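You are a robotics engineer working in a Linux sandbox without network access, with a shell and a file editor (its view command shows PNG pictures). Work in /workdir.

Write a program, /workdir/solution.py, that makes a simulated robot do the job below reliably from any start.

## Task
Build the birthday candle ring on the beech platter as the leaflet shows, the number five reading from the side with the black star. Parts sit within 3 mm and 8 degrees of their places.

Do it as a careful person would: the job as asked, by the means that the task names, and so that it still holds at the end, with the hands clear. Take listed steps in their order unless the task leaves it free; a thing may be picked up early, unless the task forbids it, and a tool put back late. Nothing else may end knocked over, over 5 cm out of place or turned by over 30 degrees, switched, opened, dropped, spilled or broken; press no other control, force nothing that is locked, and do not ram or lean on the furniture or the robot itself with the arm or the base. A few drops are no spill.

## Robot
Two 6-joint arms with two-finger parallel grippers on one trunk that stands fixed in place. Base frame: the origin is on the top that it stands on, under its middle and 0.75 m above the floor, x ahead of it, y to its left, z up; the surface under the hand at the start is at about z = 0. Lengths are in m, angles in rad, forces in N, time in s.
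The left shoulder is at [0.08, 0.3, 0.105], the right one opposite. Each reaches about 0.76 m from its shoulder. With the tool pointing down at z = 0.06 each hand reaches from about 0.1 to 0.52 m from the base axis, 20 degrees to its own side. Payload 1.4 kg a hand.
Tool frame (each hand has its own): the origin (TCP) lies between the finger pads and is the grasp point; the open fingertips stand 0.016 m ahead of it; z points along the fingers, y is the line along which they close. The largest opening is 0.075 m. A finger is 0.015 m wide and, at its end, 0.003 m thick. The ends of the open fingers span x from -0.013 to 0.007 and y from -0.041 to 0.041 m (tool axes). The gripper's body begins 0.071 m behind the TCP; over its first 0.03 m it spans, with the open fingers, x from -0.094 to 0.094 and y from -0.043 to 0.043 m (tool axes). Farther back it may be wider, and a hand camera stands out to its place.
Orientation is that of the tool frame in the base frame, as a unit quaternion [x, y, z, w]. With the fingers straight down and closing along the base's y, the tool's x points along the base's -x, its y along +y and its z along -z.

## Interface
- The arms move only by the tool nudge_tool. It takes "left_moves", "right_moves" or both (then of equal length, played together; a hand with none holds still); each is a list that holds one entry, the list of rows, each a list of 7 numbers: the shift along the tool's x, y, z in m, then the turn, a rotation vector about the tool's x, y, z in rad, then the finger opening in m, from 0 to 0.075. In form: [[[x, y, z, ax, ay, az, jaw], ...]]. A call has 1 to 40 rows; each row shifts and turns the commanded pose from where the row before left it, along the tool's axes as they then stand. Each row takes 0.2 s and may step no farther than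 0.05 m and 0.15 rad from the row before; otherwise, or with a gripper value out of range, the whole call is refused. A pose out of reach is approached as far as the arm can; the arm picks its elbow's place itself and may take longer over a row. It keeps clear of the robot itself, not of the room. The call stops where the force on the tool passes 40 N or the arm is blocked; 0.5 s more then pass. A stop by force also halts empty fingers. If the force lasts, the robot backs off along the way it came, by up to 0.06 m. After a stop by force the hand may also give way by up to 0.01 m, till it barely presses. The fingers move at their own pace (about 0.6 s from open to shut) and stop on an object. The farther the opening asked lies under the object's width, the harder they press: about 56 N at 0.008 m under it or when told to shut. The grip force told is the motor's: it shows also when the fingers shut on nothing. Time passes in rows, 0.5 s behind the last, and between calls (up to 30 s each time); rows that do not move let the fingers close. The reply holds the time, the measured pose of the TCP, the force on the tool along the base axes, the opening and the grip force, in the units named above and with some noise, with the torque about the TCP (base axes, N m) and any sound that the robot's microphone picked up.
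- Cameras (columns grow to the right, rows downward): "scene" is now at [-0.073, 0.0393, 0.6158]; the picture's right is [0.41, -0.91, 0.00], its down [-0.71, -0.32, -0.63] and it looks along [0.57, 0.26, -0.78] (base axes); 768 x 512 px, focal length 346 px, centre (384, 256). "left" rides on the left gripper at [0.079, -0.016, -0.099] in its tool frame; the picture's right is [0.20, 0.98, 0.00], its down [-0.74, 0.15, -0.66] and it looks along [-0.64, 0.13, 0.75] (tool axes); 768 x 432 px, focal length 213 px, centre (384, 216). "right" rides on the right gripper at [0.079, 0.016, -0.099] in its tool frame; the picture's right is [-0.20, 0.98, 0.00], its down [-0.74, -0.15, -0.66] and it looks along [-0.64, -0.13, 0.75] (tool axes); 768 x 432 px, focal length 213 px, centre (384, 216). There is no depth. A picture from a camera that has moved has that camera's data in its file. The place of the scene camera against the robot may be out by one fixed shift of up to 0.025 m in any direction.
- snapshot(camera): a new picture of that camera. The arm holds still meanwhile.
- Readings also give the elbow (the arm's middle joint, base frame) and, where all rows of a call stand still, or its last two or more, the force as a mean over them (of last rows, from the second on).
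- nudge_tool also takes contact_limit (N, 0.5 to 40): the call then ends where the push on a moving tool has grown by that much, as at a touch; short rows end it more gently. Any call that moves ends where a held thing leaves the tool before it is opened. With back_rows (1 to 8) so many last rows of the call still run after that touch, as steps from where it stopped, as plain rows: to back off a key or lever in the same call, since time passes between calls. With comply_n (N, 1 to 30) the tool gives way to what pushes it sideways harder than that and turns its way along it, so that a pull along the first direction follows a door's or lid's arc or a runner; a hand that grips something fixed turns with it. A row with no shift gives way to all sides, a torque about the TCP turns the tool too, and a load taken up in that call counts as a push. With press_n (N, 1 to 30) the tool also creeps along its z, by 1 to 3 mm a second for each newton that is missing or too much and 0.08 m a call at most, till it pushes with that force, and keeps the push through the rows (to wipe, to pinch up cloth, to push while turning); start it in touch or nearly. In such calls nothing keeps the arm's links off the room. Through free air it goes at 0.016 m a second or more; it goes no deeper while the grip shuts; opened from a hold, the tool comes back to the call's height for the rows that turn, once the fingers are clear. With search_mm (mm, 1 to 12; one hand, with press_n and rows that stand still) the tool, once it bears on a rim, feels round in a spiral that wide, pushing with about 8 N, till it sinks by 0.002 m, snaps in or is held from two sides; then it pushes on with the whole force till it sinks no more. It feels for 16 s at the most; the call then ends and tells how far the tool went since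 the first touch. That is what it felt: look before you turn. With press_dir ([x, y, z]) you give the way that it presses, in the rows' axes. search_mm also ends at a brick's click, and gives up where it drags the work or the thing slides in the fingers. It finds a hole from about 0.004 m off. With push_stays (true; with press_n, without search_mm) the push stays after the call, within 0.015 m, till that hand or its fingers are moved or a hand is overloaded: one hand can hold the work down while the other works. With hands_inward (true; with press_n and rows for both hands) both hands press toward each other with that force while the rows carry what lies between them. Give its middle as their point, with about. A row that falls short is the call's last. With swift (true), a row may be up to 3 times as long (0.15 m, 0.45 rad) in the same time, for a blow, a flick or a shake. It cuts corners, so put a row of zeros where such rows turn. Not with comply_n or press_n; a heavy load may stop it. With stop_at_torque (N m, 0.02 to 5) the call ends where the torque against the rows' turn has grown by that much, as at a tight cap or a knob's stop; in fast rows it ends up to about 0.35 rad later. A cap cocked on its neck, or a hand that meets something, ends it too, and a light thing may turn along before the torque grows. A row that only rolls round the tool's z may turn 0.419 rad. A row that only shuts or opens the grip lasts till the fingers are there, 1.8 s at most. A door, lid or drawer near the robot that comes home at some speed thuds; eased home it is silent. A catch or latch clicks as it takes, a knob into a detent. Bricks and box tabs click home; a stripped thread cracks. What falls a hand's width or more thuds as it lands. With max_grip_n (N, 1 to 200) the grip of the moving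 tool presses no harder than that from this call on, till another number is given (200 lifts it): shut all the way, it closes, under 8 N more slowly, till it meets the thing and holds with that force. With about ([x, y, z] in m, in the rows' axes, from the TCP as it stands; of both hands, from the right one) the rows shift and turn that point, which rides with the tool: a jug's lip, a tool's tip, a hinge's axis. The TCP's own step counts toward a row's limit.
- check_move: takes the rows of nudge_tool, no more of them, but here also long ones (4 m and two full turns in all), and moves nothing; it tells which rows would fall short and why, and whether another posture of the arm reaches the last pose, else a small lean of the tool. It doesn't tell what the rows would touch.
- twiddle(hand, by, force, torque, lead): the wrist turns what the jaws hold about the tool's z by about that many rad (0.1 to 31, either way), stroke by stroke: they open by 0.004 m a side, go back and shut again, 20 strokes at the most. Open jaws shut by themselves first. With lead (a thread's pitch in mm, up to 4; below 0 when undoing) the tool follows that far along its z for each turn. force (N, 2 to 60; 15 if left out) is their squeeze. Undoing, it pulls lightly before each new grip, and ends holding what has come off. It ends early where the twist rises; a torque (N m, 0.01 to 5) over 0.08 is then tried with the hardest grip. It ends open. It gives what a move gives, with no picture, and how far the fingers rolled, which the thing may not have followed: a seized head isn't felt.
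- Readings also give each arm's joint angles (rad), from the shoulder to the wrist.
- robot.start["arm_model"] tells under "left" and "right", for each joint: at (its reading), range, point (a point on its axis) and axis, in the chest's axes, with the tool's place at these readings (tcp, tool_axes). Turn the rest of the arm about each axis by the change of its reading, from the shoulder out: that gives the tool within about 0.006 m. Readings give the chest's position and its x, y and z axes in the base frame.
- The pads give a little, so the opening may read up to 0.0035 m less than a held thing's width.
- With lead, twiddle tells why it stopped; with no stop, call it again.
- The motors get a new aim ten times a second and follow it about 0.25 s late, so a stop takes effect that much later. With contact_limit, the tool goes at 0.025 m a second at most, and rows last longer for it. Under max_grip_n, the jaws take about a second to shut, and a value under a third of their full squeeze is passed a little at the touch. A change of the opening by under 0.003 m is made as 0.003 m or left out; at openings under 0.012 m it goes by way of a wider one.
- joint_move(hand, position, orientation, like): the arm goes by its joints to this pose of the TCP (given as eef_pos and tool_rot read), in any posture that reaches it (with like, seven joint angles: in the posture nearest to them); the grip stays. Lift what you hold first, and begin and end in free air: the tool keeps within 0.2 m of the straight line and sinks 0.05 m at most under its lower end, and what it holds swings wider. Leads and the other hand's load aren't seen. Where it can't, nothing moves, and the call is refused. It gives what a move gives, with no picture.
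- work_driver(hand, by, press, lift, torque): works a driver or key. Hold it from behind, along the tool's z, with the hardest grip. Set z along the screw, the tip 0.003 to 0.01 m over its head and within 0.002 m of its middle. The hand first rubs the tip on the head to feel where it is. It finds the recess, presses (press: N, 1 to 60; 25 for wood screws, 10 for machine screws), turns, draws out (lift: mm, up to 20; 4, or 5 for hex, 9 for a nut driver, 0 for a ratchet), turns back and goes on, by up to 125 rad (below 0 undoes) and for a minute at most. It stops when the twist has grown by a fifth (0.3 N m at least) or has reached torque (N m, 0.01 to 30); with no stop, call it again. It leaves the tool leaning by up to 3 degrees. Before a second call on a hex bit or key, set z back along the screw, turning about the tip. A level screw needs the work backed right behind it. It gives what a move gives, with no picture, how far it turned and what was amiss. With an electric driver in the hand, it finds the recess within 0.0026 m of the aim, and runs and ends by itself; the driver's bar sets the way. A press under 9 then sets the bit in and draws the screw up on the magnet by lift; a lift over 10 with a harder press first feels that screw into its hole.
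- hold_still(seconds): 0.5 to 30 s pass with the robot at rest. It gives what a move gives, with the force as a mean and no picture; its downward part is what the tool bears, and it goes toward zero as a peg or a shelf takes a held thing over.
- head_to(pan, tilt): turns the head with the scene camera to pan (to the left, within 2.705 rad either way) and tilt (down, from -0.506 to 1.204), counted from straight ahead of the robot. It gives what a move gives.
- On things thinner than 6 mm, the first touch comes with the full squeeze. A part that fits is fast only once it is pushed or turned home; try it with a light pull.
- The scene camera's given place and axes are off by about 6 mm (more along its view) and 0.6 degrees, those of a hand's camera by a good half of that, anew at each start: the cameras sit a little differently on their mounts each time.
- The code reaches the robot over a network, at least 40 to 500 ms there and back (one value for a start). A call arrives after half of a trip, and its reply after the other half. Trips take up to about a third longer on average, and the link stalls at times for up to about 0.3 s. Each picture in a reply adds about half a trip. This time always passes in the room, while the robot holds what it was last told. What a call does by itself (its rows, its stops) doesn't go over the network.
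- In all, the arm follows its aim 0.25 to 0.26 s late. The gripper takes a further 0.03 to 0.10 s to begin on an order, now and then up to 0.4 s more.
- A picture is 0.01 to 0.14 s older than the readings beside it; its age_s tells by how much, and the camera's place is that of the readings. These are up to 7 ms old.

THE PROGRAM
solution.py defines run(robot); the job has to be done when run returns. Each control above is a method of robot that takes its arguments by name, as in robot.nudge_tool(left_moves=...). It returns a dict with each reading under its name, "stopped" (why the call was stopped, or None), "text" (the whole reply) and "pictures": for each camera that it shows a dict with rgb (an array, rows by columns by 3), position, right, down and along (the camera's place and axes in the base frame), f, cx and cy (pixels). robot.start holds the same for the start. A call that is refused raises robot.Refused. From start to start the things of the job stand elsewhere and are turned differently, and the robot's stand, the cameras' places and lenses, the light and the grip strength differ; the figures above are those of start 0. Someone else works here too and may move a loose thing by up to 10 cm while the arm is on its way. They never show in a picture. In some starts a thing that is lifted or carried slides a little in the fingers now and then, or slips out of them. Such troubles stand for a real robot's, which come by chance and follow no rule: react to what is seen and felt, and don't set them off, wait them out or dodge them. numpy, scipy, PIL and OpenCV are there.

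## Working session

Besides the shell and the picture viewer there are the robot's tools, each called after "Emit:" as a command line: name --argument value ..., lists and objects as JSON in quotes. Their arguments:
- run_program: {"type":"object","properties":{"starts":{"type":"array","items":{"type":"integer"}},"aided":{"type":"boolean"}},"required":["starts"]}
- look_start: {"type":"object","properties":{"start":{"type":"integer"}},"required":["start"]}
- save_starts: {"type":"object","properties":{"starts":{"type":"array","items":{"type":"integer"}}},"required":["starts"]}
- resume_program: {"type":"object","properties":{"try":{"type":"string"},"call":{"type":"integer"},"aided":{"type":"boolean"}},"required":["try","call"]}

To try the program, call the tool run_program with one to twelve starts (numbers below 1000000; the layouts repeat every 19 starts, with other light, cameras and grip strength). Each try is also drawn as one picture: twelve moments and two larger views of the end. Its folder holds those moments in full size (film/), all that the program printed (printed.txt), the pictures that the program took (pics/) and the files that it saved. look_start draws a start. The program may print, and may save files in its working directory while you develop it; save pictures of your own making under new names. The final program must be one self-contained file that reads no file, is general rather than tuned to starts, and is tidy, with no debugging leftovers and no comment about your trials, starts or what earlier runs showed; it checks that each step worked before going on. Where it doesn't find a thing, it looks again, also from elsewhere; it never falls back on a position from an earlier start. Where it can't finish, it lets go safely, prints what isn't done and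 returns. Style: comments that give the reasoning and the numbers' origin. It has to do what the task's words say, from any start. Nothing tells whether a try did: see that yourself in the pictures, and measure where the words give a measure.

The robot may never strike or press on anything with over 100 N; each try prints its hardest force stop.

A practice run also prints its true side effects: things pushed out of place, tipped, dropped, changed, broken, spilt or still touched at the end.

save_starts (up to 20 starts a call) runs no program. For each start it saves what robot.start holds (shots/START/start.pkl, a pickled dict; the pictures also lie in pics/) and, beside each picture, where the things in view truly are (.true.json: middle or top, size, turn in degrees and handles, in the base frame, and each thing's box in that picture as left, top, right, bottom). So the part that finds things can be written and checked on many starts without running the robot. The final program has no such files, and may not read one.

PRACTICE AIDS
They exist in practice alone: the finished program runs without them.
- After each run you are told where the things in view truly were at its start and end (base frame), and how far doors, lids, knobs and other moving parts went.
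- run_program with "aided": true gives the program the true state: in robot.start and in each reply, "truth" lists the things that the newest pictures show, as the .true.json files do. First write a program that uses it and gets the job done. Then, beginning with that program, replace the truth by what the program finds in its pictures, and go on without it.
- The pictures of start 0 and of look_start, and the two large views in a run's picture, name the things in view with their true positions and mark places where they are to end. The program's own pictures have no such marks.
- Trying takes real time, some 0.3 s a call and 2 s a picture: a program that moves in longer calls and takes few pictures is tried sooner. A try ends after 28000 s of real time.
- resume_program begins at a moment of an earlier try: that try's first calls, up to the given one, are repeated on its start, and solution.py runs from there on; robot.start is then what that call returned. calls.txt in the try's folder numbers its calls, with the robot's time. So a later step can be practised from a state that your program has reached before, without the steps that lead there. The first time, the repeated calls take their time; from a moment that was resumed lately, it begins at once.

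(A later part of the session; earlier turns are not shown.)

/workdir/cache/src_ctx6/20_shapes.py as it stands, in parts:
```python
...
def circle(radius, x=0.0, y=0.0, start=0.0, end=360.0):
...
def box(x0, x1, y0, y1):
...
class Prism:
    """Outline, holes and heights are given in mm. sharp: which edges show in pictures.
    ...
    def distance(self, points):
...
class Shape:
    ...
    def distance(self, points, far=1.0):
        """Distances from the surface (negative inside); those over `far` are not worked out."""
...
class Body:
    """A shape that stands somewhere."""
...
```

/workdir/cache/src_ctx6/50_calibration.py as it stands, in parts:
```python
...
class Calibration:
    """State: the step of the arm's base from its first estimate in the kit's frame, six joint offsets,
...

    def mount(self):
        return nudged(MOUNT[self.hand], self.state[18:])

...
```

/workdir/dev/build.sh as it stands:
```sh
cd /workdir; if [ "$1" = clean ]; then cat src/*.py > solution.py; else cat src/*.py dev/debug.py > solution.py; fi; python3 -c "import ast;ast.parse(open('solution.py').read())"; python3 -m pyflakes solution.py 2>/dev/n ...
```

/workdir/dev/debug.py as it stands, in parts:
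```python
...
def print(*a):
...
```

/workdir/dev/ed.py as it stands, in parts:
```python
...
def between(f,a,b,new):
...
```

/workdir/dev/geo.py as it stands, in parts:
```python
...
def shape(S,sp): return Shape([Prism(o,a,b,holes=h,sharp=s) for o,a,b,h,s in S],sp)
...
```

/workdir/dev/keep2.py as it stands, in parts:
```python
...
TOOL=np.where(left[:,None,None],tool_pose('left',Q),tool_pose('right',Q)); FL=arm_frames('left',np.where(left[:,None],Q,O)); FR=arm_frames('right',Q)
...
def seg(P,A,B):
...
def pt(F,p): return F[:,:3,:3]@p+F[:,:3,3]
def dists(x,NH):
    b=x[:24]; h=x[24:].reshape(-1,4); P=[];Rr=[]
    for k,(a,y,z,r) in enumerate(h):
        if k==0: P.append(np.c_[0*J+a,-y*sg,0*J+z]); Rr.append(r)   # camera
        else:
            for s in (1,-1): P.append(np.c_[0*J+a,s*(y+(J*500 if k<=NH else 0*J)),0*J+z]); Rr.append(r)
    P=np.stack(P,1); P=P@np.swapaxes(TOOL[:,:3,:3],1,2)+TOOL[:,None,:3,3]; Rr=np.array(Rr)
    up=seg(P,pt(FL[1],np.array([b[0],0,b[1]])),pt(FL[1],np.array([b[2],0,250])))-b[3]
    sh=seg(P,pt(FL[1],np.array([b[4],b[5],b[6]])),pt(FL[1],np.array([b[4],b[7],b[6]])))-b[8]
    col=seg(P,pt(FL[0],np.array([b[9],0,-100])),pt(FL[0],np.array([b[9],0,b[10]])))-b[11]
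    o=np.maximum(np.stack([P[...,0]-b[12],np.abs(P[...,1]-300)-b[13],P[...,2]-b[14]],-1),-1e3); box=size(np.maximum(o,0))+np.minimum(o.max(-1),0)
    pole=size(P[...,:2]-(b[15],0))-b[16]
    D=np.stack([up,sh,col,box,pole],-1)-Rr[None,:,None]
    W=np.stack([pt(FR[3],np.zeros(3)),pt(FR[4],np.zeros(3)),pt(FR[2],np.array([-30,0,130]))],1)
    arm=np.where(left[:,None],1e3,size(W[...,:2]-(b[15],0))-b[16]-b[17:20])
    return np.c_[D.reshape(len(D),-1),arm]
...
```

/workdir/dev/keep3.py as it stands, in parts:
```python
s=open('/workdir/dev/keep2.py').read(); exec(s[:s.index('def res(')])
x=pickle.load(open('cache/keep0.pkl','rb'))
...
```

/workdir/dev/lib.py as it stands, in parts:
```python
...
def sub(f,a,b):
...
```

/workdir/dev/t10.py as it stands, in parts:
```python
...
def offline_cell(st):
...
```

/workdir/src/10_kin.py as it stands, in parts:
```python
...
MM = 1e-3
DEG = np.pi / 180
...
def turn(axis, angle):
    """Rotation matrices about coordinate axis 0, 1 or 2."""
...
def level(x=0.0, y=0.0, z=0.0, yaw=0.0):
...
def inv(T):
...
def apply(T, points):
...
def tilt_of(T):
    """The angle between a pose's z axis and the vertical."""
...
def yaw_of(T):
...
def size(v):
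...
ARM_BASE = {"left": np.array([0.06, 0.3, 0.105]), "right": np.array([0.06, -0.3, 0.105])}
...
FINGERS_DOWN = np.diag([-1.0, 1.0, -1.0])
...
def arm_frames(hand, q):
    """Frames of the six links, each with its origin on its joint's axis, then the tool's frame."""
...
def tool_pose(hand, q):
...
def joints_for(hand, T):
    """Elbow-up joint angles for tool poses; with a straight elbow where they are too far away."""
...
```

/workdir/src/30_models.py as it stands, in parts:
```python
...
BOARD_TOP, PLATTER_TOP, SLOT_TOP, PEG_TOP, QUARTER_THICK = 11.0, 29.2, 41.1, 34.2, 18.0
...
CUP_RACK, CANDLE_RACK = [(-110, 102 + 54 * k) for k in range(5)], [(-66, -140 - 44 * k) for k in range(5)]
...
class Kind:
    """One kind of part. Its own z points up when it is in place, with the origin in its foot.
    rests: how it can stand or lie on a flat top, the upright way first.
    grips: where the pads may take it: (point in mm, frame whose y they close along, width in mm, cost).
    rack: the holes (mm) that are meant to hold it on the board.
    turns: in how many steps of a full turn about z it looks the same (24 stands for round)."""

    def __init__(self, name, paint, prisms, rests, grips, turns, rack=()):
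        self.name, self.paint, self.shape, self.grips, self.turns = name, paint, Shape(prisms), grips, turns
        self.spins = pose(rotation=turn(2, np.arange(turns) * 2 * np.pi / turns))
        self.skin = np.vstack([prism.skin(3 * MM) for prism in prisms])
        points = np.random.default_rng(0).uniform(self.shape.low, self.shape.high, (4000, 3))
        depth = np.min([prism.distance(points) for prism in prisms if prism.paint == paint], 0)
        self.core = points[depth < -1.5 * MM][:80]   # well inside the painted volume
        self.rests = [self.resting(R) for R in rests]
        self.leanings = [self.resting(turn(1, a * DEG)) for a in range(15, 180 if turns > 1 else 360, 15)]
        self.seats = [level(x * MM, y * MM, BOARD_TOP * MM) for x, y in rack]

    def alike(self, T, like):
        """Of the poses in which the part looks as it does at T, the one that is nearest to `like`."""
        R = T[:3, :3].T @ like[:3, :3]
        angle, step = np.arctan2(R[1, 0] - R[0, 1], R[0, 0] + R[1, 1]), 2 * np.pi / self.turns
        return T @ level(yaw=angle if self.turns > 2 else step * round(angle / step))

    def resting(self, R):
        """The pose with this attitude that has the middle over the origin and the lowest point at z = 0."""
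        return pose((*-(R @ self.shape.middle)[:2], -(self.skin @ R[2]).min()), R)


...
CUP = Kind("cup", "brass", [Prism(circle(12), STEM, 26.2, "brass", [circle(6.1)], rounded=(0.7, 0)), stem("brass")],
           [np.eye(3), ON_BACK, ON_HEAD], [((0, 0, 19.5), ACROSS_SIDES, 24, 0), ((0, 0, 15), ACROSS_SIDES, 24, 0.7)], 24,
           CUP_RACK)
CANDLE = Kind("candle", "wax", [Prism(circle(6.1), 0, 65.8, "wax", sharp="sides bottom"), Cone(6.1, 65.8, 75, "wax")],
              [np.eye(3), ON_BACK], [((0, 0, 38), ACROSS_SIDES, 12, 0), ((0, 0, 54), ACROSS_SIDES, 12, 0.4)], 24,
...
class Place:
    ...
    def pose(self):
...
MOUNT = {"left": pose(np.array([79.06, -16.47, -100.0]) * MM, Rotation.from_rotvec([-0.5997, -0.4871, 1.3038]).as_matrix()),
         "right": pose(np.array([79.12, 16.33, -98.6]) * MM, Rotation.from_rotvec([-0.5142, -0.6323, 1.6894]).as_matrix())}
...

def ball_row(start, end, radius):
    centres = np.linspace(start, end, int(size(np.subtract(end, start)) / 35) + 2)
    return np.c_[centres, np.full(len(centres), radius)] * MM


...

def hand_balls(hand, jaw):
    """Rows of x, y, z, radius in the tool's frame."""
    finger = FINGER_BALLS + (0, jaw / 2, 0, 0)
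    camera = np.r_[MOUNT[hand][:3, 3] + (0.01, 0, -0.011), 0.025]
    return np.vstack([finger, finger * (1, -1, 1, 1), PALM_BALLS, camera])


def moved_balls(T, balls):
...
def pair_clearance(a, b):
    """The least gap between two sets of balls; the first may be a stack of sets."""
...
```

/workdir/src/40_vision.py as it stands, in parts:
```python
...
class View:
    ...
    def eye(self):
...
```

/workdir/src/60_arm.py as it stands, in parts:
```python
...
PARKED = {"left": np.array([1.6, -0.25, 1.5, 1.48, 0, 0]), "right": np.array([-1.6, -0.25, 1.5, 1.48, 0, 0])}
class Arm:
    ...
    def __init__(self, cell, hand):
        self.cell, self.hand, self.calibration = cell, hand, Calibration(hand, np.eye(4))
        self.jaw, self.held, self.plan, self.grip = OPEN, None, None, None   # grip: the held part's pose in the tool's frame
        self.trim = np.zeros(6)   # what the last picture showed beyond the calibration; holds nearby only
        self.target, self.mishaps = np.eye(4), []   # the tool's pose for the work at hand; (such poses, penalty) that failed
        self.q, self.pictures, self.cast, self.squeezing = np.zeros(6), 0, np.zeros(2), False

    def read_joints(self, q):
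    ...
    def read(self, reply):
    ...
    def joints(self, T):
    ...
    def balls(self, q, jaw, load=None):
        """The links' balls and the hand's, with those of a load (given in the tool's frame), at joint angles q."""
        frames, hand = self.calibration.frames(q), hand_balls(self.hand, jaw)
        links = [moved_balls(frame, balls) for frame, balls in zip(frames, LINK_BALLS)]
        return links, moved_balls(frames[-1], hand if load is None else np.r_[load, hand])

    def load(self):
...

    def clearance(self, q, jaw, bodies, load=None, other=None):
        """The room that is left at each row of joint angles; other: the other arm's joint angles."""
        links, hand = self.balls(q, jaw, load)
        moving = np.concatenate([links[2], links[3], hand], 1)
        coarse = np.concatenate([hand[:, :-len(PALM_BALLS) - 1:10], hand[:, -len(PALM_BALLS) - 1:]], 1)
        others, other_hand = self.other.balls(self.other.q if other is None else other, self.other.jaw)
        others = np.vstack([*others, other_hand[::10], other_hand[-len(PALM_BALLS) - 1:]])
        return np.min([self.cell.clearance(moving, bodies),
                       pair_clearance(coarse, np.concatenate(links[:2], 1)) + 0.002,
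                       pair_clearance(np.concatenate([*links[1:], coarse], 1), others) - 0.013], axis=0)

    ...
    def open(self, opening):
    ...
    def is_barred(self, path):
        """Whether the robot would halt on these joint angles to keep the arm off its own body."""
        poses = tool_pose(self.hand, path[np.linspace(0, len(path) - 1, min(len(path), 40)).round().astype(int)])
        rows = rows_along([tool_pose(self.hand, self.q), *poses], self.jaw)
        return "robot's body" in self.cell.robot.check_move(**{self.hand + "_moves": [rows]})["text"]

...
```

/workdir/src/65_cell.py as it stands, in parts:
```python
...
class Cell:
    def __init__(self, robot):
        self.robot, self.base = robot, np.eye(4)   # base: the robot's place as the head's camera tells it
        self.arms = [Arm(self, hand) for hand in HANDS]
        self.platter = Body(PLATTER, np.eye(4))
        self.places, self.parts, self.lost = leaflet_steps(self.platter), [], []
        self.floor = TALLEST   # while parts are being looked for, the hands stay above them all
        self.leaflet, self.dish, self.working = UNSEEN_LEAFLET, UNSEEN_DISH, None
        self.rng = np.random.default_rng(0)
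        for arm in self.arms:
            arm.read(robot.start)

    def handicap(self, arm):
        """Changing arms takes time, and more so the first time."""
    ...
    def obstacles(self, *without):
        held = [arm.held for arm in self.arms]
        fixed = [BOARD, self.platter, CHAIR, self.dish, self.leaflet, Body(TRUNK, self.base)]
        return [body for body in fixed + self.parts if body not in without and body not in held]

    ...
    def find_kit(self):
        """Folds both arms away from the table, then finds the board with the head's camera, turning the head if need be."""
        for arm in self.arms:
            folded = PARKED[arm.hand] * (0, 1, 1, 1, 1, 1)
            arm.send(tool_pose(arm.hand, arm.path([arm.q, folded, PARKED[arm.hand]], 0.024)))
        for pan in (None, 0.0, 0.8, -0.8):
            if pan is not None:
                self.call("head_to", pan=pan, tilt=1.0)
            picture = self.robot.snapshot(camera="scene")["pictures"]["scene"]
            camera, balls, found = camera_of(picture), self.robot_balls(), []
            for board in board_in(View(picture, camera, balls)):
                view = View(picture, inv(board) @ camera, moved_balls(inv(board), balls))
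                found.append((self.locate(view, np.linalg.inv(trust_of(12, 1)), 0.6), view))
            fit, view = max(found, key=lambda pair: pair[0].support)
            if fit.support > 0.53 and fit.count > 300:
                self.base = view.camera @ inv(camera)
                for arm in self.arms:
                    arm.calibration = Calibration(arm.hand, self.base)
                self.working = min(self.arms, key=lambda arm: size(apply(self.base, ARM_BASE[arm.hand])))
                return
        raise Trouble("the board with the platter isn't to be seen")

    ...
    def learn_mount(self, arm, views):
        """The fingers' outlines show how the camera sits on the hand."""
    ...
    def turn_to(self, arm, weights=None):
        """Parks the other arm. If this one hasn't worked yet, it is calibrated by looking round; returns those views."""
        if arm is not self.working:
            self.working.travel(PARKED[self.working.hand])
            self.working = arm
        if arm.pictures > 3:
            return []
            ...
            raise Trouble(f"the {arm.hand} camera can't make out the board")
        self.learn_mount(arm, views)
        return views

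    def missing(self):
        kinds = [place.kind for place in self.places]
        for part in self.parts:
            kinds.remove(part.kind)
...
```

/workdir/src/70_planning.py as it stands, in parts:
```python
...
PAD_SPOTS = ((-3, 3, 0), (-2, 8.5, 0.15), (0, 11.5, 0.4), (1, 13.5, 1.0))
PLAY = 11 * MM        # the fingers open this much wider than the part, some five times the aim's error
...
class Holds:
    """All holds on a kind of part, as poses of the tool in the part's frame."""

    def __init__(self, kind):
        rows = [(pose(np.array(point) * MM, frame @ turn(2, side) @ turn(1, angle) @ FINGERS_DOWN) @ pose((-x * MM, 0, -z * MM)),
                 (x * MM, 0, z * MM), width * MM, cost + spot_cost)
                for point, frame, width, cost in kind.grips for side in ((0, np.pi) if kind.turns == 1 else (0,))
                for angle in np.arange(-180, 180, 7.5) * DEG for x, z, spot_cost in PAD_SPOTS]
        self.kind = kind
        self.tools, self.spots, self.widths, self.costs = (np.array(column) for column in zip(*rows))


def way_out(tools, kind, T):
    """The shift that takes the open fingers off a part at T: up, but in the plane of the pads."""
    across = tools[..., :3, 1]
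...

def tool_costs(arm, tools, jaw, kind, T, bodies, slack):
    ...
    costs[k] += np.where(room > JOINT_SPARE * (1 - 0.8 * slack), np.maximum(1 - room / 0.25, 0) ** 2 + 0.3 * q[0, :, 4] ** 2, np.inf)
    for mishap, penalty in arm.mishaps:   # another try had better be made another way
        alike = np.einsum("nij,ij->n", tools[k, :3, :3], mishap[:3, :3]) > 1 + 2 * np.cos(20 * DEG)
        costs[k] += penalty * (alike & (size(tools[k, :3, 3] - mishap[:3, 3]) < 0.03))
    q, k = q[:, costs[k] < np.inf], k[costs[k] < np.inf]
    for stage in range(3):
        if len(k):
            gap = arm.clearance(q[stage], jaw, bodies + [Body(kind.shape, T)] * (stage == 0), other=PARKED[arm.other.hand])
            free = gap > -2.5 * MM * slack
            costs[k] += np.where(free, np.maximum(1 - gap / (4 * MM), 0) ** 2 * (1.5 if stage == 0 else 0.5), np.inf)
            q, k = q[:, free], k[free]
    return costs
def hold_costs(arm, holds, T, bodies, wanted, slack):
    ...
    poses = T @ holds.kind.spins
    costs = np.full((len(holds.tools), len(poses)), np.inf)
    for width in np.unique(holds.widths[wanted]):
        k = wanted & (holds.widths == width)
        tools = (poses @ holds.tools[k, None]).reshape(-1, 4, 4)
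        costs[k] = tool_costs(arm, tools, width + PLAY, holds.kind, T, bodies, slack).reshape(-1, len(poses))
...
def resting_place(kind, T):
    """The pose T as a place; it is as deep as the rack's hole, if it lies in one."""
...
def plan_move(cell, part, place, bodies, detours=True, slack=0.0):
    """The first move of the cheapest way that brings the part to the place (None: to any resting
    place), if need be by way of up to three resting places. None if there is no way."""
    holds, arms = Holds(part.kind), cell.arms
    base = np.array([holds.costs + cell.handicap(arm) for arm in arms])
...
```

View /workdir/v/z.png

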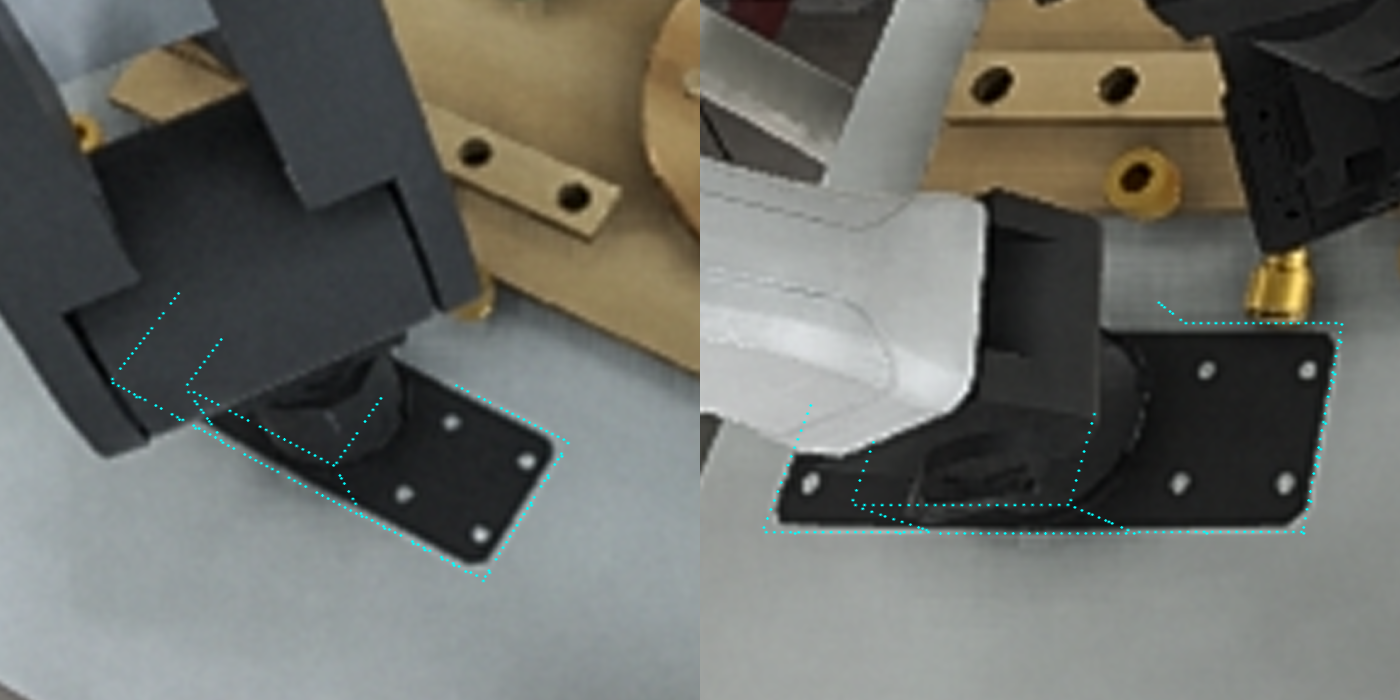

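```bash
cd /workdir; cat > dev/keep6.py <<'E'
s=open('/workdir/dev/keep2.py').read(); exec(s[:s.index('def dists(')])
def dists(x):
    b=x[:12]; h=x[12:].reshape(-1,4); P=[];Rr=[]
    for k,(a,y,z,r) in enumerate(h):
        if k==0: P.append(np.c_[0*J+a,-y*sg,0*J+z]); Rr.append(r)   # camera
        else:
            for s in (1,-1): P.append(np.c_[0*J+a,s*(y+(J*500 if k<=3 else 0*J)),0*J+z]); Rr.append(r)
    P=np.stack(P,1); P=P@np.swapaxes(TOOL[:,:3,:3],1,2)+TOOL[:,None,:3,3]; Rr=np.array(Rr)
    up=seg(P,pt(FL[1],np.array([b[0],0,b[1]])),pt(FL[1],np.array([b[2],0,250])))-b[3]
    sh=size(P-pt(FL[1],np.array([b[4],0,b[5]]))[:,None])-b[6]
    o=np.stack([P[...,0]-b[7],np.abs(P[...,1]-300)-b[8],P[...,2]-b[9]],-1); box=size(np.maximum(o,0))+np.minimum(o.max(-1),0)
    pole=size(P[...,:2]-(b[10],0))-b[11]
    return (np.stack([up,sh,box,pole],-1)-Rr[None,:,None]).reshape(len(P),-1)
tl=180-tilt_of(TOOL)/DEG; W=np.where(tl<50,1,.4)*np.where(left,1,.6)
def res(x,soft,x0):
    D=dists(x); m=D.min(1); d=m-soft*np.log(np.exp(-(D-m[:,None])/soft).sum(1))
    return np.r_[np.where(Bd,d,np.minimum(d,0))*W,(x-x0)*.12]
x0=np.r_[15,29,-33,35, 2,2,46, 90,106,58, -6,45, np.ravel([(78,19,-114,20),(-1,23,9,10),(-34,12,-17,12),(-3,12,5,12),(-73,41,-70,28),(-10,44,-60,25),(-45,0,-110,35)])].astype(float); best=None
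for t in range(5):
    x=x0+np.random.default_rng(t).normal(0,4,len(x0))*(t>0)
    for soft in (2,.4): s=least_squares(res,x,args=(soft,x0),loss='soft_l1',f_scale=2,max_nfev=25); x=s.x
    e=res(x,.01,x0)[:len(Q)]/W; print(t,'%.0f'%s.cost,np.percentile(np.abs(e[Bd]),[50,75,90,97]),np.percentile(e[Bd&(tl<45)&left],[3,10,50,90,97]),flush=True)
    if best is None or s.cost<best[0]: best=s.cost,x
x=best[1]; pickle.dump(x,open('cache/keep6.pkl','wb')); print(x[:4],x[4:7],x[7:10],x[10:12]); print(x[12:].reshape(-1,4))
D=dists(x); k=D[Bd].argmin(1); print(np.bincount(k,minlength=D.shape[1]).reshape(-1,4).T)
E
OMP_NUM_THREADS=1 python3 dev/keep6.py; cat dev/ed.py dev/t10.py dev/all8.sh; grep -n "gap2" runs/019_start98/log.txt | grep -E "max_grip" | cut -c1-150
```

```text
0 3735 [ 2.57  5.4   9.48 15.21] [-8.82 -5.07 -0.04  4.62  7.77]
1 3828 [ 2.6   5.38  9.18 15.48] [-9.46 -5.17 -0.04  4.85  7.89]
2 3829 [ 2.6   5.48  9.63 15.65] [-9.91 -5.42 -0.08  4.81  7.57]
3 3660 [ 2.5   5.28  9.17 15.5 ] [-9.54 -5.12  0.02  4.49  8.21]
4 3747 [ 2.6   5.49  9.72 16.  ] [-9.21 -5.49 -0.07  4.56  8.01]
[ 10.59  28.54 -37.46  48.89] [-3.94  0.84 60.98] [102.07 115.46  73.15] [-3.7  53.02]
[[  80.88   17.83 -113.36    8.04]
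 [   5.49   42.06   19.4   -16.46]
 [ -41.96   34.48   -0.63  -15.92]
 [  -2.41   15.68   -1.92    3.02]
 [ -74.71   45.71  -64.59   12.67]
 [  -6.23   51.25  -57.74    6.47]
 [ -55.06    0.06 -103.93   35.31]]
[[186   0   0   0   0   0   0  10   4   2   3   0   0]
 [ 77   5   1   4   2   9   5  33  21  92  65   6   2]
 [ 51  80  54  23  11  92  64  48  23  42  20  14   4]
 [  7   0   0   0   0   0   0   0   2   0   0   4   1]]
def sub(f,a,b):
    f='/workdir/src/'+f if '/' not in f else f
    s=open(f).read(); assert a in s,(f,a); open(f,'w').write(s.replace(a,b))
def between(f,a,b,new):
    f='/workdir/src/'+f if '/' not in f else f
    s=open(f).read(); i=s.index(a); j=s.index(b,i) if b else len(s); open(f,'w').write(s[:i]+new+s[j:])
# offline planning of the whole job
exec(open('/workdir/dev/lib.py').read())
def offline_cell(st):
    vs,things,K=load_views(st); cell=Cell(Replay(st)); cell.base=inv(K); cell.floor=0; byname={k.name:k for k in KN.values()}
    for a in cell.arms: a.calibration=Calibration(a.hand,cell.base)
    cell.parts=[Part(byname[n],T) for n,T in pickle.load(open(f'cache/parts_{st}.pkl','rb'))]
    if st==26 and sum(p.kind is CUP for p in cell.parts)<5: cell.parts.append(Part(CUP,level(-.179,.331)))
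    cell.dish=Body(DISH,pickle.load(open(f'cache/dish_{st}.pkl','rb'))); cell.leaflet=Body(LEAFLET,pickle.load(open(f'cache/leaf_{st}.pkl','rb'))); cell.working=min(cell.arms,key=lambda a:size(apply(cell.base,ARM_BASE[a.hand]))); return cell
def play(cell,places):
    o=[]
    for place in places:
        for k in range(6):
            C=[p for p in cell.parts if p.kind is place.kind and not p.place]; old=list(cell.parts)
            try: pl=choose(cell,place)
            except Trouble: cell.parts=old; o.append(place.kind.name[:3]+':NONE'); p=C[0]; break
            p=pl.part; cell.working=pl.arm; pl.arm.pictures=9; p.pose=pl.place.pose
            o.append('%s%s%.1f%s'%(p.kind.name[:3],pl.arm.hand[0].upper(),pl.cost,'' if pl.place is place else '>'+pl.place.name))
            if pl.place is place: break
        else: o.append('LOOP'); p=C[0]
        p.pose=place.pose; p.place=place; place.part=p
    return o
if __name__=='__main__':
  for st in map(int,sys.argv[1:]):
    cell=offline_cell(st); t=time.time(); o=play(cell,cell.places)
    print(st,' '.join(o),round(time.time()-t),flush=True)
export OMP_NUM_THREADS=1 OPENBLAS_NUM_THREADS=1
python3 dev/$1.py $(seq 19 28) > /tmp/a.txt 2>&1 & python3 dev/$1.py $(seq 29 37) > /tmp/b.txt 2>&1; wait; cat /tmp/a.txt /tmp/b.txt
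288:   c206 t286 l rows3 {'max_grip_n': 60} tool[-137.1  217.7   41.5] gap22.0 F[0.8 0.9 0.1]  
339:   c242 t329 l rows3 {'max_grip_n': 60} tool[-110.2  318.    41.5] gap22.0 F[0.4 3.8 2.7]  
394:   c282 t373 l rows3 {'max_grip_n': 60} tool[-198.1  115.9   21.7] gap22.8 F[ 0.3 -0.4  0. ]  
438:   c313 t420 l rows3 {'max_grip_n': 60} tool[167.4  32.1  22.4] gap22.8 F[-3.9 -1.5  0.7]  
468:   c335 t448 l rows3 {'max_grip_n': 60} tool[  -8.6 -297.8   32.9] gap22.8 F[ 1.8 -1.2  0.8]  
584:   c422 t550 l rows3 {'max_grip_n': 60} tool[ -12.1 -303.2   33. ] gap22.8 F[ 2.6 -1.6  2.6]  
622:   c447 t592 l rows3 {'max_grip_n': 60} tool[-162.   371.8   21.4] gap22.4 F[-0.5 -3.9 -1.3]  
654:   c471 t629 l rows3 {'max_grip_n': 60} tool[ -8.1 201.3  32.2] gap22.8 F[0.4 1.2 2.8]  
```

```bash
cd /workdir; cp -r src cache/src_ctx9; python3 - <<'E'
exec(open('dev/ed.py').read())
between('30_models.py','def ball_row(','def hand_balls(','''def ball_row(start, end, radius, spacing=35):
    centres = np.linspace(start, end, int(size(np.subtract(end, start)) / spacing) + 2)
    return np.c_[centres, np.full(len(centres), radius)] * MM


def trunk(pole, half_length, half_width, height):
    """The head's pole and the arms' feet, in the base frame."""
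    feet = [Prism(box(-half_length, half_length, -half_width, half_width) + base[:2] / MM, 0, height) for base in ARM_BASE.values()]
    return Shape([Prism(circle(pole, -5, 0), 0, 700), *feet], spacing=0.02)


# Balls in the frames of arm_frames: column, upper arm, forearm and wrist.
LINK_BALLS = [ball_row((0, 0, -85), (0, 0, -50), 38),
              np.r_[ball_row((0, 0, 0), (0, 0, 25), 44), ball_row((0, 0, 70), (0, 0, 220), 32)],
              np.r_[ball_row((0, 0, 0), (-60, 0, 10), 48), ball_row((-47, 0, 60), (-9, 0, 215), 35)],
              np.r_[ball_row((0, 0, 0), (0, 0, -25), 42), ball_row((55, 0, -74), (0, 0, -74), 42)]]
TRUNK = trunk(55, 37, 100, 8)

# The robot's guard halts a hand that comes near the trunk or an upper arm. It goes by the readings and by
# solids of its own; the ones here are fitted to the answers of check_move and match them to about 5 mm.
GUARDED_TRUNK = trunk(41, 30, 106, 59)
GUARDED_ARM = np.r_[ball_row((15, 0, 29), (-33, 0, 250), 35, 17), np.array([(2, 0, 2, 46)]) * MM]


def guarded_hand(hand, jaw):
    half = jaw / MM / 2
    side = np.array([(-1.5, half + 23, 9, 10), (-34, half + 12, -17, 12), (-73, 41, -70, 28), (-10, 44, -60, 25)])
    camera = (78, 19 * np.sign(MOUNT[hand][1, 3]), -114, 20)
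    return np.vstack([side, side * (1, -1, 1, 1), camera, (-42, 0, -117, 33), (-47, 0, -183, 38)]) * MM


''')
sub('30_models.py','''    grips: where the pads may take it: (point in mm, frame whose y they close along, width in mm, cost).
''','''    grips: where the pads may take it: (point in mm, frame whose y they close along, width in mm, cost).
    pinches: grips that sit askew and serve only to fetch it from where no square grip can get.
''')
sub('30_models.py','''grips, turns, rack=()):
        self.name, self.paint, self.shape, self.grips, self.turns = name, paint, Shape(prisms), grips, turns
''','''grips, turns, rack=(), pinches=()):
        self.name, self.paint, self.shape, self.turns = name, paint, Shape(prisms), turns
        self.grips, self.pinches = grips, pinches
''')
sub('30_models.py','''           CUP_RACK)
''','''           CUP_RACK, [((0, 0, 20), turn(0, cant * DEG), 25, abs(cant) / 8) for cant in (-20, -10, 10, 20)])   # it topples at 25
''')
sub('50_calibration.py','''    def mount(self):''','''    def stand(self, first_q):
        """Where the robot truly stands. The TCP is read truly at the start pose, so the fitted
        base is off by what the joint offsets move it there."""
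        base = self.base()
        drift = tool_pose(self.hand, first_q + self.state[6:12]) - tool_pose(self.hand, first_q)
        return level(*apply(base, drift[:3, 3])[:2], 0, yaw_of(base))

    def mount(self):''')
sub('60_arm.py','''        frames, hand = self.calibration.frames(q), hand_balls(self.hand, jaw)
        links = [moved_balls(frame, balls) for frame, balls in zip(frames, LINK_BALLS)]
        return links, moved_balls(frames[-1], hand if load is None else np.r_[load, hand])
''','''        tool, hand, stand = self.calibration.frames(q)[-1], hand_balls(self.hand, jaw), self.cell.stand
        frames = arm_frames(self.hand, joints_for(self.hand, inv(stand) @ tool))
        links = [moved_balls(stand @ frame, balls) for frame, balls in zip(frames, LINK_BALLS)]
        return links, moved_balls(tool, hand if load is None else np.r_[load, hand])
''')
sub('60_arm.py','''    def clearance(self, q, jaw, bodies, load=None, other=None):
        """The room that is left at each row of joint angles; other: the other arm's joint angles."""
        links, hand = self.balls(q, jaw, load)
''','''    def guard_room(self, q, jaw, other):
        """How far the hand is from being halted by the robot's guard; other: the other arm's joint angles."""
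        frames = arm_frames(self.hand, q)
        hand = moved_balls(frames[-1], guarded_hand(self.hand, jaw))
        trunk = GUARDED_TRUNK.distance(hand[..., :3].reshape(-1, 3), 0.1).reshape(hand.shape[:-1]) - hand[..., 3]
        uppers = frames[1], arm_frames(self.other.hand, other)[1]
        return np.min([trunk.min(-1), *(pair_clearance(hand, moved_balls(upper, GUARDED_ARM)) for upper in uppers)], axis=0)

    def clearance(self, q, jaw, bodies, load=None, other=None):
        """The room that is left at each row of joint angles."""
        other = self.other.q if other is None else other
        links, hand = self.balls(q, jaw, load)
''')
sub('60_arm.py','''self.other.balls(self.other.q if other is None else other, self.other.jaw)''','''self.other.balls(other, self.other.jaw)''')
sub('60_arm.py','''        return np.min([self.cell.clearance(moving, bodies),
''','''        return np.min([self.cell.clearance(moving, bodies), self.guard_room(q, jaw, other) + 0.01,
''')
sub('60_arm.py','''        """Whether the robot would halt on these joint angles to keep the arm off its own body."""''','''        """Whether the robot's guard would halt the arm on its way through these joint angles."""''')
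sub('60_arm.py','''return "robot's body" in''','''return "would meet" in''')
sub('65_cell.py','''        self.robot, self.base = robot, np.eye(4)   # base: the robot's place as the head's camera tells it
''','''        self.robot = robot
        self.base = self.stand = np.eye(4)   # the robot's place as the head's camera tells it, and as the hands' do
''')
sub('65_cell.py','''            arm.read(robot.start)
''','''            arm.read(robot.start)
            arm.first_q = arm.q
''')
sub('65_cell.py','Body(TRUNK, self.base)]','Body(TRUNK, self.stand)]')
sub('65_cell.py','''                self.base = view.camera @ inv(camera)
''','''                self.base = self.stand = view.camera @ inv(camera)
''')
sub('65_cell.py','''        self.learn_mount(arm, views)
        return views
''','''        self.learn_mount(arm, views)
        if not arm.other.pictures:
            self.stand = arm.calibration.stand(arm.first_q)
            arm.other.calibration = Calibration(arm.other.hand, self.stand)
        return views
''')
sub('60_arm.py','''        self.q, self.pictures, self.cast, self.squeezing = np.zeros(6), 0, np.zeros(2), False
''','''        self.q = self.first_q = np.zeros(6)
        self.pictures, self.cast, self.squeezing = 0, np.zeros(2), False
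''')
# planner
between('70_planning.py','    """All holds on a kind','def way_out','''    """All holds on a kind of part, as poses of the tool in the part's frame."""

    def __init__(self, kind, with_pinches):
        grips = [(*grip, False) for grip in kind.grips] + [(*grip, True) for grip in kind.pinches if with_pinches]
        rows = [(pose(np.array(point) * MM, frame @ turn(2, side) @ turn(1, angle) @ FINGERS_DOWN) @ pose((-x * MM, 0, -z * MM)),
                 (x * MM, 0, z * MM), width * MM, cost + spot_cost, askew)
                for point, frame, width, cost, askew in grips for side in ((0, np.pi) if kind.turns == 1 else (0,))
                for angle in np.arange(-180, 180, 7.5) * DEG for x, z, spot_cost in PAD_SPOTS]
        self.kind = kind
        self.tools, self.spots, self.widths, self.costs, self.askew = (np.array(column) for column in zip(*rows))


''')
sub('70_planning.py','''    for mishap, penalty in arm.mishaps:   # another try had better be made another way
        alike = np.einsum("nij,ij->n", tools[k, :3, :3], mishap[:3, :3]) > 1 + 2 * np.cos(20 * DEG)
        costs[k] += penalty * (alike & (size(tools[k, :3, 3] - mishap[:3, 3]) < 0.03))
    q, k = q[:, costs[k] < np.inf], k[costs[k] < np.inf]
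    for stage in range(3):
        if len(k):
            gap = arm.clearance(q[stage], jaw, bodies + [Body(kind.shape, T)] * (stage == 0), other=PARKED[arm.other.hand])
            free = gap > -2.5 * MM * slack
            costs[k] += np.where(free, np.maximum(1 - gap / (4 * MM), 0) ** 2 * (1.5 if stage == 0 else 0.5), np.inf)
''','''    for mishap, penalty in arm.mishaps:   # another try had better be made some 15 degrees or 25 mm from this
        turned = (tools[k, :3, :3] - mishap[:3, :3]).reshape(-1, 9) / np.sqrt(2)
        costs[k] += penalty * np.exp(-(size(turned) / (15 * DEG)) ** 2 - (size(tools[k, :3, 3] - mishap[:3, 3]) / 0.025) ** 2)
    q, k = q[:, costs[k] < np.inf], k[costs[k] < np.inf]
    for stage in range(3):
        if len(k):
            parked = PARKED[arm.other.hand]
            gap = arm.clearance(q[stage], jaw, bodies + [Body(kind.shape, T)] * (stage == 0), other=parked)
            guard = arm.guard_room(q[stage], jaw, parked)
            free = (gap > -2.5 * MM * slack) & (guard > (6 - 24 * slack) * MM)
            tightness = np.maximum(1 - gap / (4 * MM), 0) ** 2 + 2 * np.maximum(1 - guard / (12 * MM), 0) ** 2
            costs[k] += np.where(free, tightness * (1.5 if stage == 0 else 0.5), np.inf)
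''')
sub('70_planning.py','''    costs = np.full((len(holds.tools), len(poses)), np.inf)
''','''    costs = np.full((len(holds.tools), len(poses)), np.inf)
    if tilt_of(T) > 10 * DEG or T[2, 3] > (BOARD_TOP + 3) * MM or resting_place(holds.kind, T).depth:
        wanted = wanted & ~holds.askew   # such a grip suits only a part that stands free
''')
sub('70_planning.py','Holds(part.kind), cell.arms','Holds(part.kind, slack > 0), cell.arms')
sub('dev/lib.py',"cell.floor=0\n    for a in cell.arms: a.calibration","cell.floor=0; cell.stand=cell.base\n    for a in cell.arms: a.calibration")
sub('dev/t10.py',"cell.base=inv(K);","cell.base=cell.stand=inv(K);")
E
cat > dev/np3.py <<'E'
# near-foot parts under random joint offsets
__name__='x'; exec(open('/workdir/dev/t10.py').read())
Q0=np.array([0,.43,1.33,1.38,0,0])
def offsets(cell,e):
    for a,s in zip(cell.arms,e):
        c=a.calibration; c.state[6:12]=np.array(s)*DEG; drift=tool_pose(a.hand,Q0+c.state[6:12])-tool_pose(a.hand,Q0); c.state[:3]=-c.first_base[:3,:3]@drift[:3,3]; a.q=PARKED[a.hand]; a.pictures=9
def built(cell,n):
    for place in cell.places[:n]:
        p=next(p for p in cell.parts if p.kind is place.kind and not p.place); p.pose=place.pose; p.place=place; place.part=p
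if sys.argv[0].endswith('np3.py'):
  st=int(sys.argv[1])
  for e in ([0,0,0,0,0,0],[0,0,-.5,5,1,-3.5],[0,0,0,-5,0,0],[0,0,0,4,-4,3],[0,0,0,4,4,0],[0,0,0,-3,4,0],[0,0,0,-3,-4,0]):
    cell=offline_cell(st); offsets(cell,[e,e]); built(cell,5); t=time.time(); o=[]
    for p in [p for p in cell.parts if p.kind is CUP and size((p.middle-apply(cell.stand,ARM_BASE['left']))[:2])<.125]:
        B=[b for b in cell.obstacles(p) if getattr(b,'kind',0) is not CUP or size((b.middle-apply(cell.stand,ARM_BASE['left']))[:2])<.125]
        for slack in (0,.5):
            pl=plan_move(cell,p,cell.places[7],B,slack=slack)
            if pl: break
        if not pl: o.append('%s NONE'%np.round(apply(inv(cell.stand),p.middle)[:2]*1e3)); continue
        T=pl.start@pl.hold; q=pl.arm.joints(T)[None]
        o.append('%s s%.1f %s %.1f %s cant%.0f g%.0f c%.0f'%(np.round(apply(inv(cell.stand),p.middle)[:2]*1e3),slack,pl.arm.hand[0],pl.cost,pl.place.name[:3],np.arcsin(T[2,1])/DEG,pl.arm.guard_room(q,pl.width+PLAY,PARKED[pl.arm.other.hand])[0]*1e3,pl.arm.clearance(q,pl.width+PLAY,B)[0]*1e3))
    print(e[3:],' | '.join(o),round(time.time()-t),flush=True)
E
export OMP_NUM_THREADS=1; python3 dev/np3.py 19 > /tmp/a.txt 2>&1 & python3 dev/np3.py 26 > /tmp/b.txt 2>&1; wait; cat /tmp/a.txt /tmp/b.txt
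```

```text
[0, 0, 0] [135. 342.] s0.5 l 4.5 cup cant0 g6 c0 | [121. 385.] s0.0 l 2.8 cup cant0 g7 c4 | [136. 275.] s0.0 l 1.8 cup cant-0 g9 c4 7
[5, 1, -3.5] [135. 342.] s0.5 l 7.8 cup cant0 g-1 c0 | [121. 385.] s0.0 l 2.4 cup cant0 g6 c5 | [136. 275.] s0.0 l 2.6 cup cant-0 g8 c3 10
[-5, 0, 0] [135. 342.] s0.0 l 3.8 cup cant0 g19 c0 | [121. 385.] s0.0 l 2.0 cup cant0 g9 c5 | [136. 275.] s0.0 l 1.7 cup cant-0 g17 c3 2
[4, -4, 3] [135. 342.] s0.5 l 10.7 top cant-20 g8 c1 | [121. 385.] s0.5 l 4.1 cup cant0 g4 c5 | [136. 275.] s0.5 l 3.0 cup cant-0 g5 c4 19
[4, 4, 0] [135. 342.] s0.5 l 7.3 cup cant0 g1 c-0 | [121. 385.] s0.0 l 1.2 cup cant0 g12 c5 | [136. 275.] s0.0 l 3.1 cup cant-0 g9 c2 11
[-3, 4, 0] [135. 342.] s0.0 l 3.8 cup cant0 g18 c0 | [121. 385.] s0.0 l 1.2 cup cant0 g10 c5 | [136. 275.] s0.0 l 1.7 cup cant-0 g10 c3 3
[-3, -4, 0] [135. 342.] s0.0 l 4.0 cup cant0 g9 c0 | [121. 385.] s0.0 l 3.1 cup cant0 g6 c4 | [136. 275.] s0.0 l 1.6 cup cant-0 g17 c3 3
[0, 0, 0] [144. 282.] s0.0 l 1.6 cup cant-0 g12 c9 | [112. 224.] s0.0 r 11.9 top cant15 g13 c2 | [121. 376.] s0.5 l 4.1 cup cant0 g4 c5 12
[5, 1, -3.5] [144. 282.] s0.0 l 2.2 cup cant-0 g14 c8 | [112. 224.] s0.5 l 15.0 top cant15 g4 c-0 | [121. 376.] s0.5 l 7.3 cup cant0 g1 c8 23
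[-5, 0, 0] [144. 282.] s0.0 l 1.6 cup cant-0 g13 c2 | [112. 224.] s0.0 l 10.9 top cant-0 g11 c3 | [121. 376.] s0.0 l 2.3 cup cant0 g10 c4 8
[4, -4, 3] [144. 282.] s0.0 l 2.2 cup cant-0 g12 c8 | [112. 224.] s0.0 l 10.9 top cant-0 g13 c3 | [121. 376.] s0.5 l 7.7 top cant-10 g13 c7 17
[4, 4, 0] [144. 282.] s0.0 l 1.9 cup cant-0 g9 c9 | [112. 224.] s0.0 r 12.8 top cant15 g9 c2 | [121. 376.] s0.5 l 3.5 cup cant0 g7 c5 9
[-3, 4, 0] [144. 282.] s0.0 l 1.5 cup cant-0 g9 c8 | [112. 224.] s0.0 r 12.0 top cant15 g35 c2 | [121. 376.] s0.0 l 2.2 cup cant0 g12 c4 6
[-3, -4, 0] [144. 282.] s0.0 l 1.6 cup cant-0 g14 c2 | [112. 224.] s0.0 l 10.7 top cant-0 g14 c3 | [121. 376.] s0.5 l 4.1 cup cant0 g4 c5 9
```

```bash
cd /workdir; sh dev/build.sh
```

```text
2367 solution.py
```

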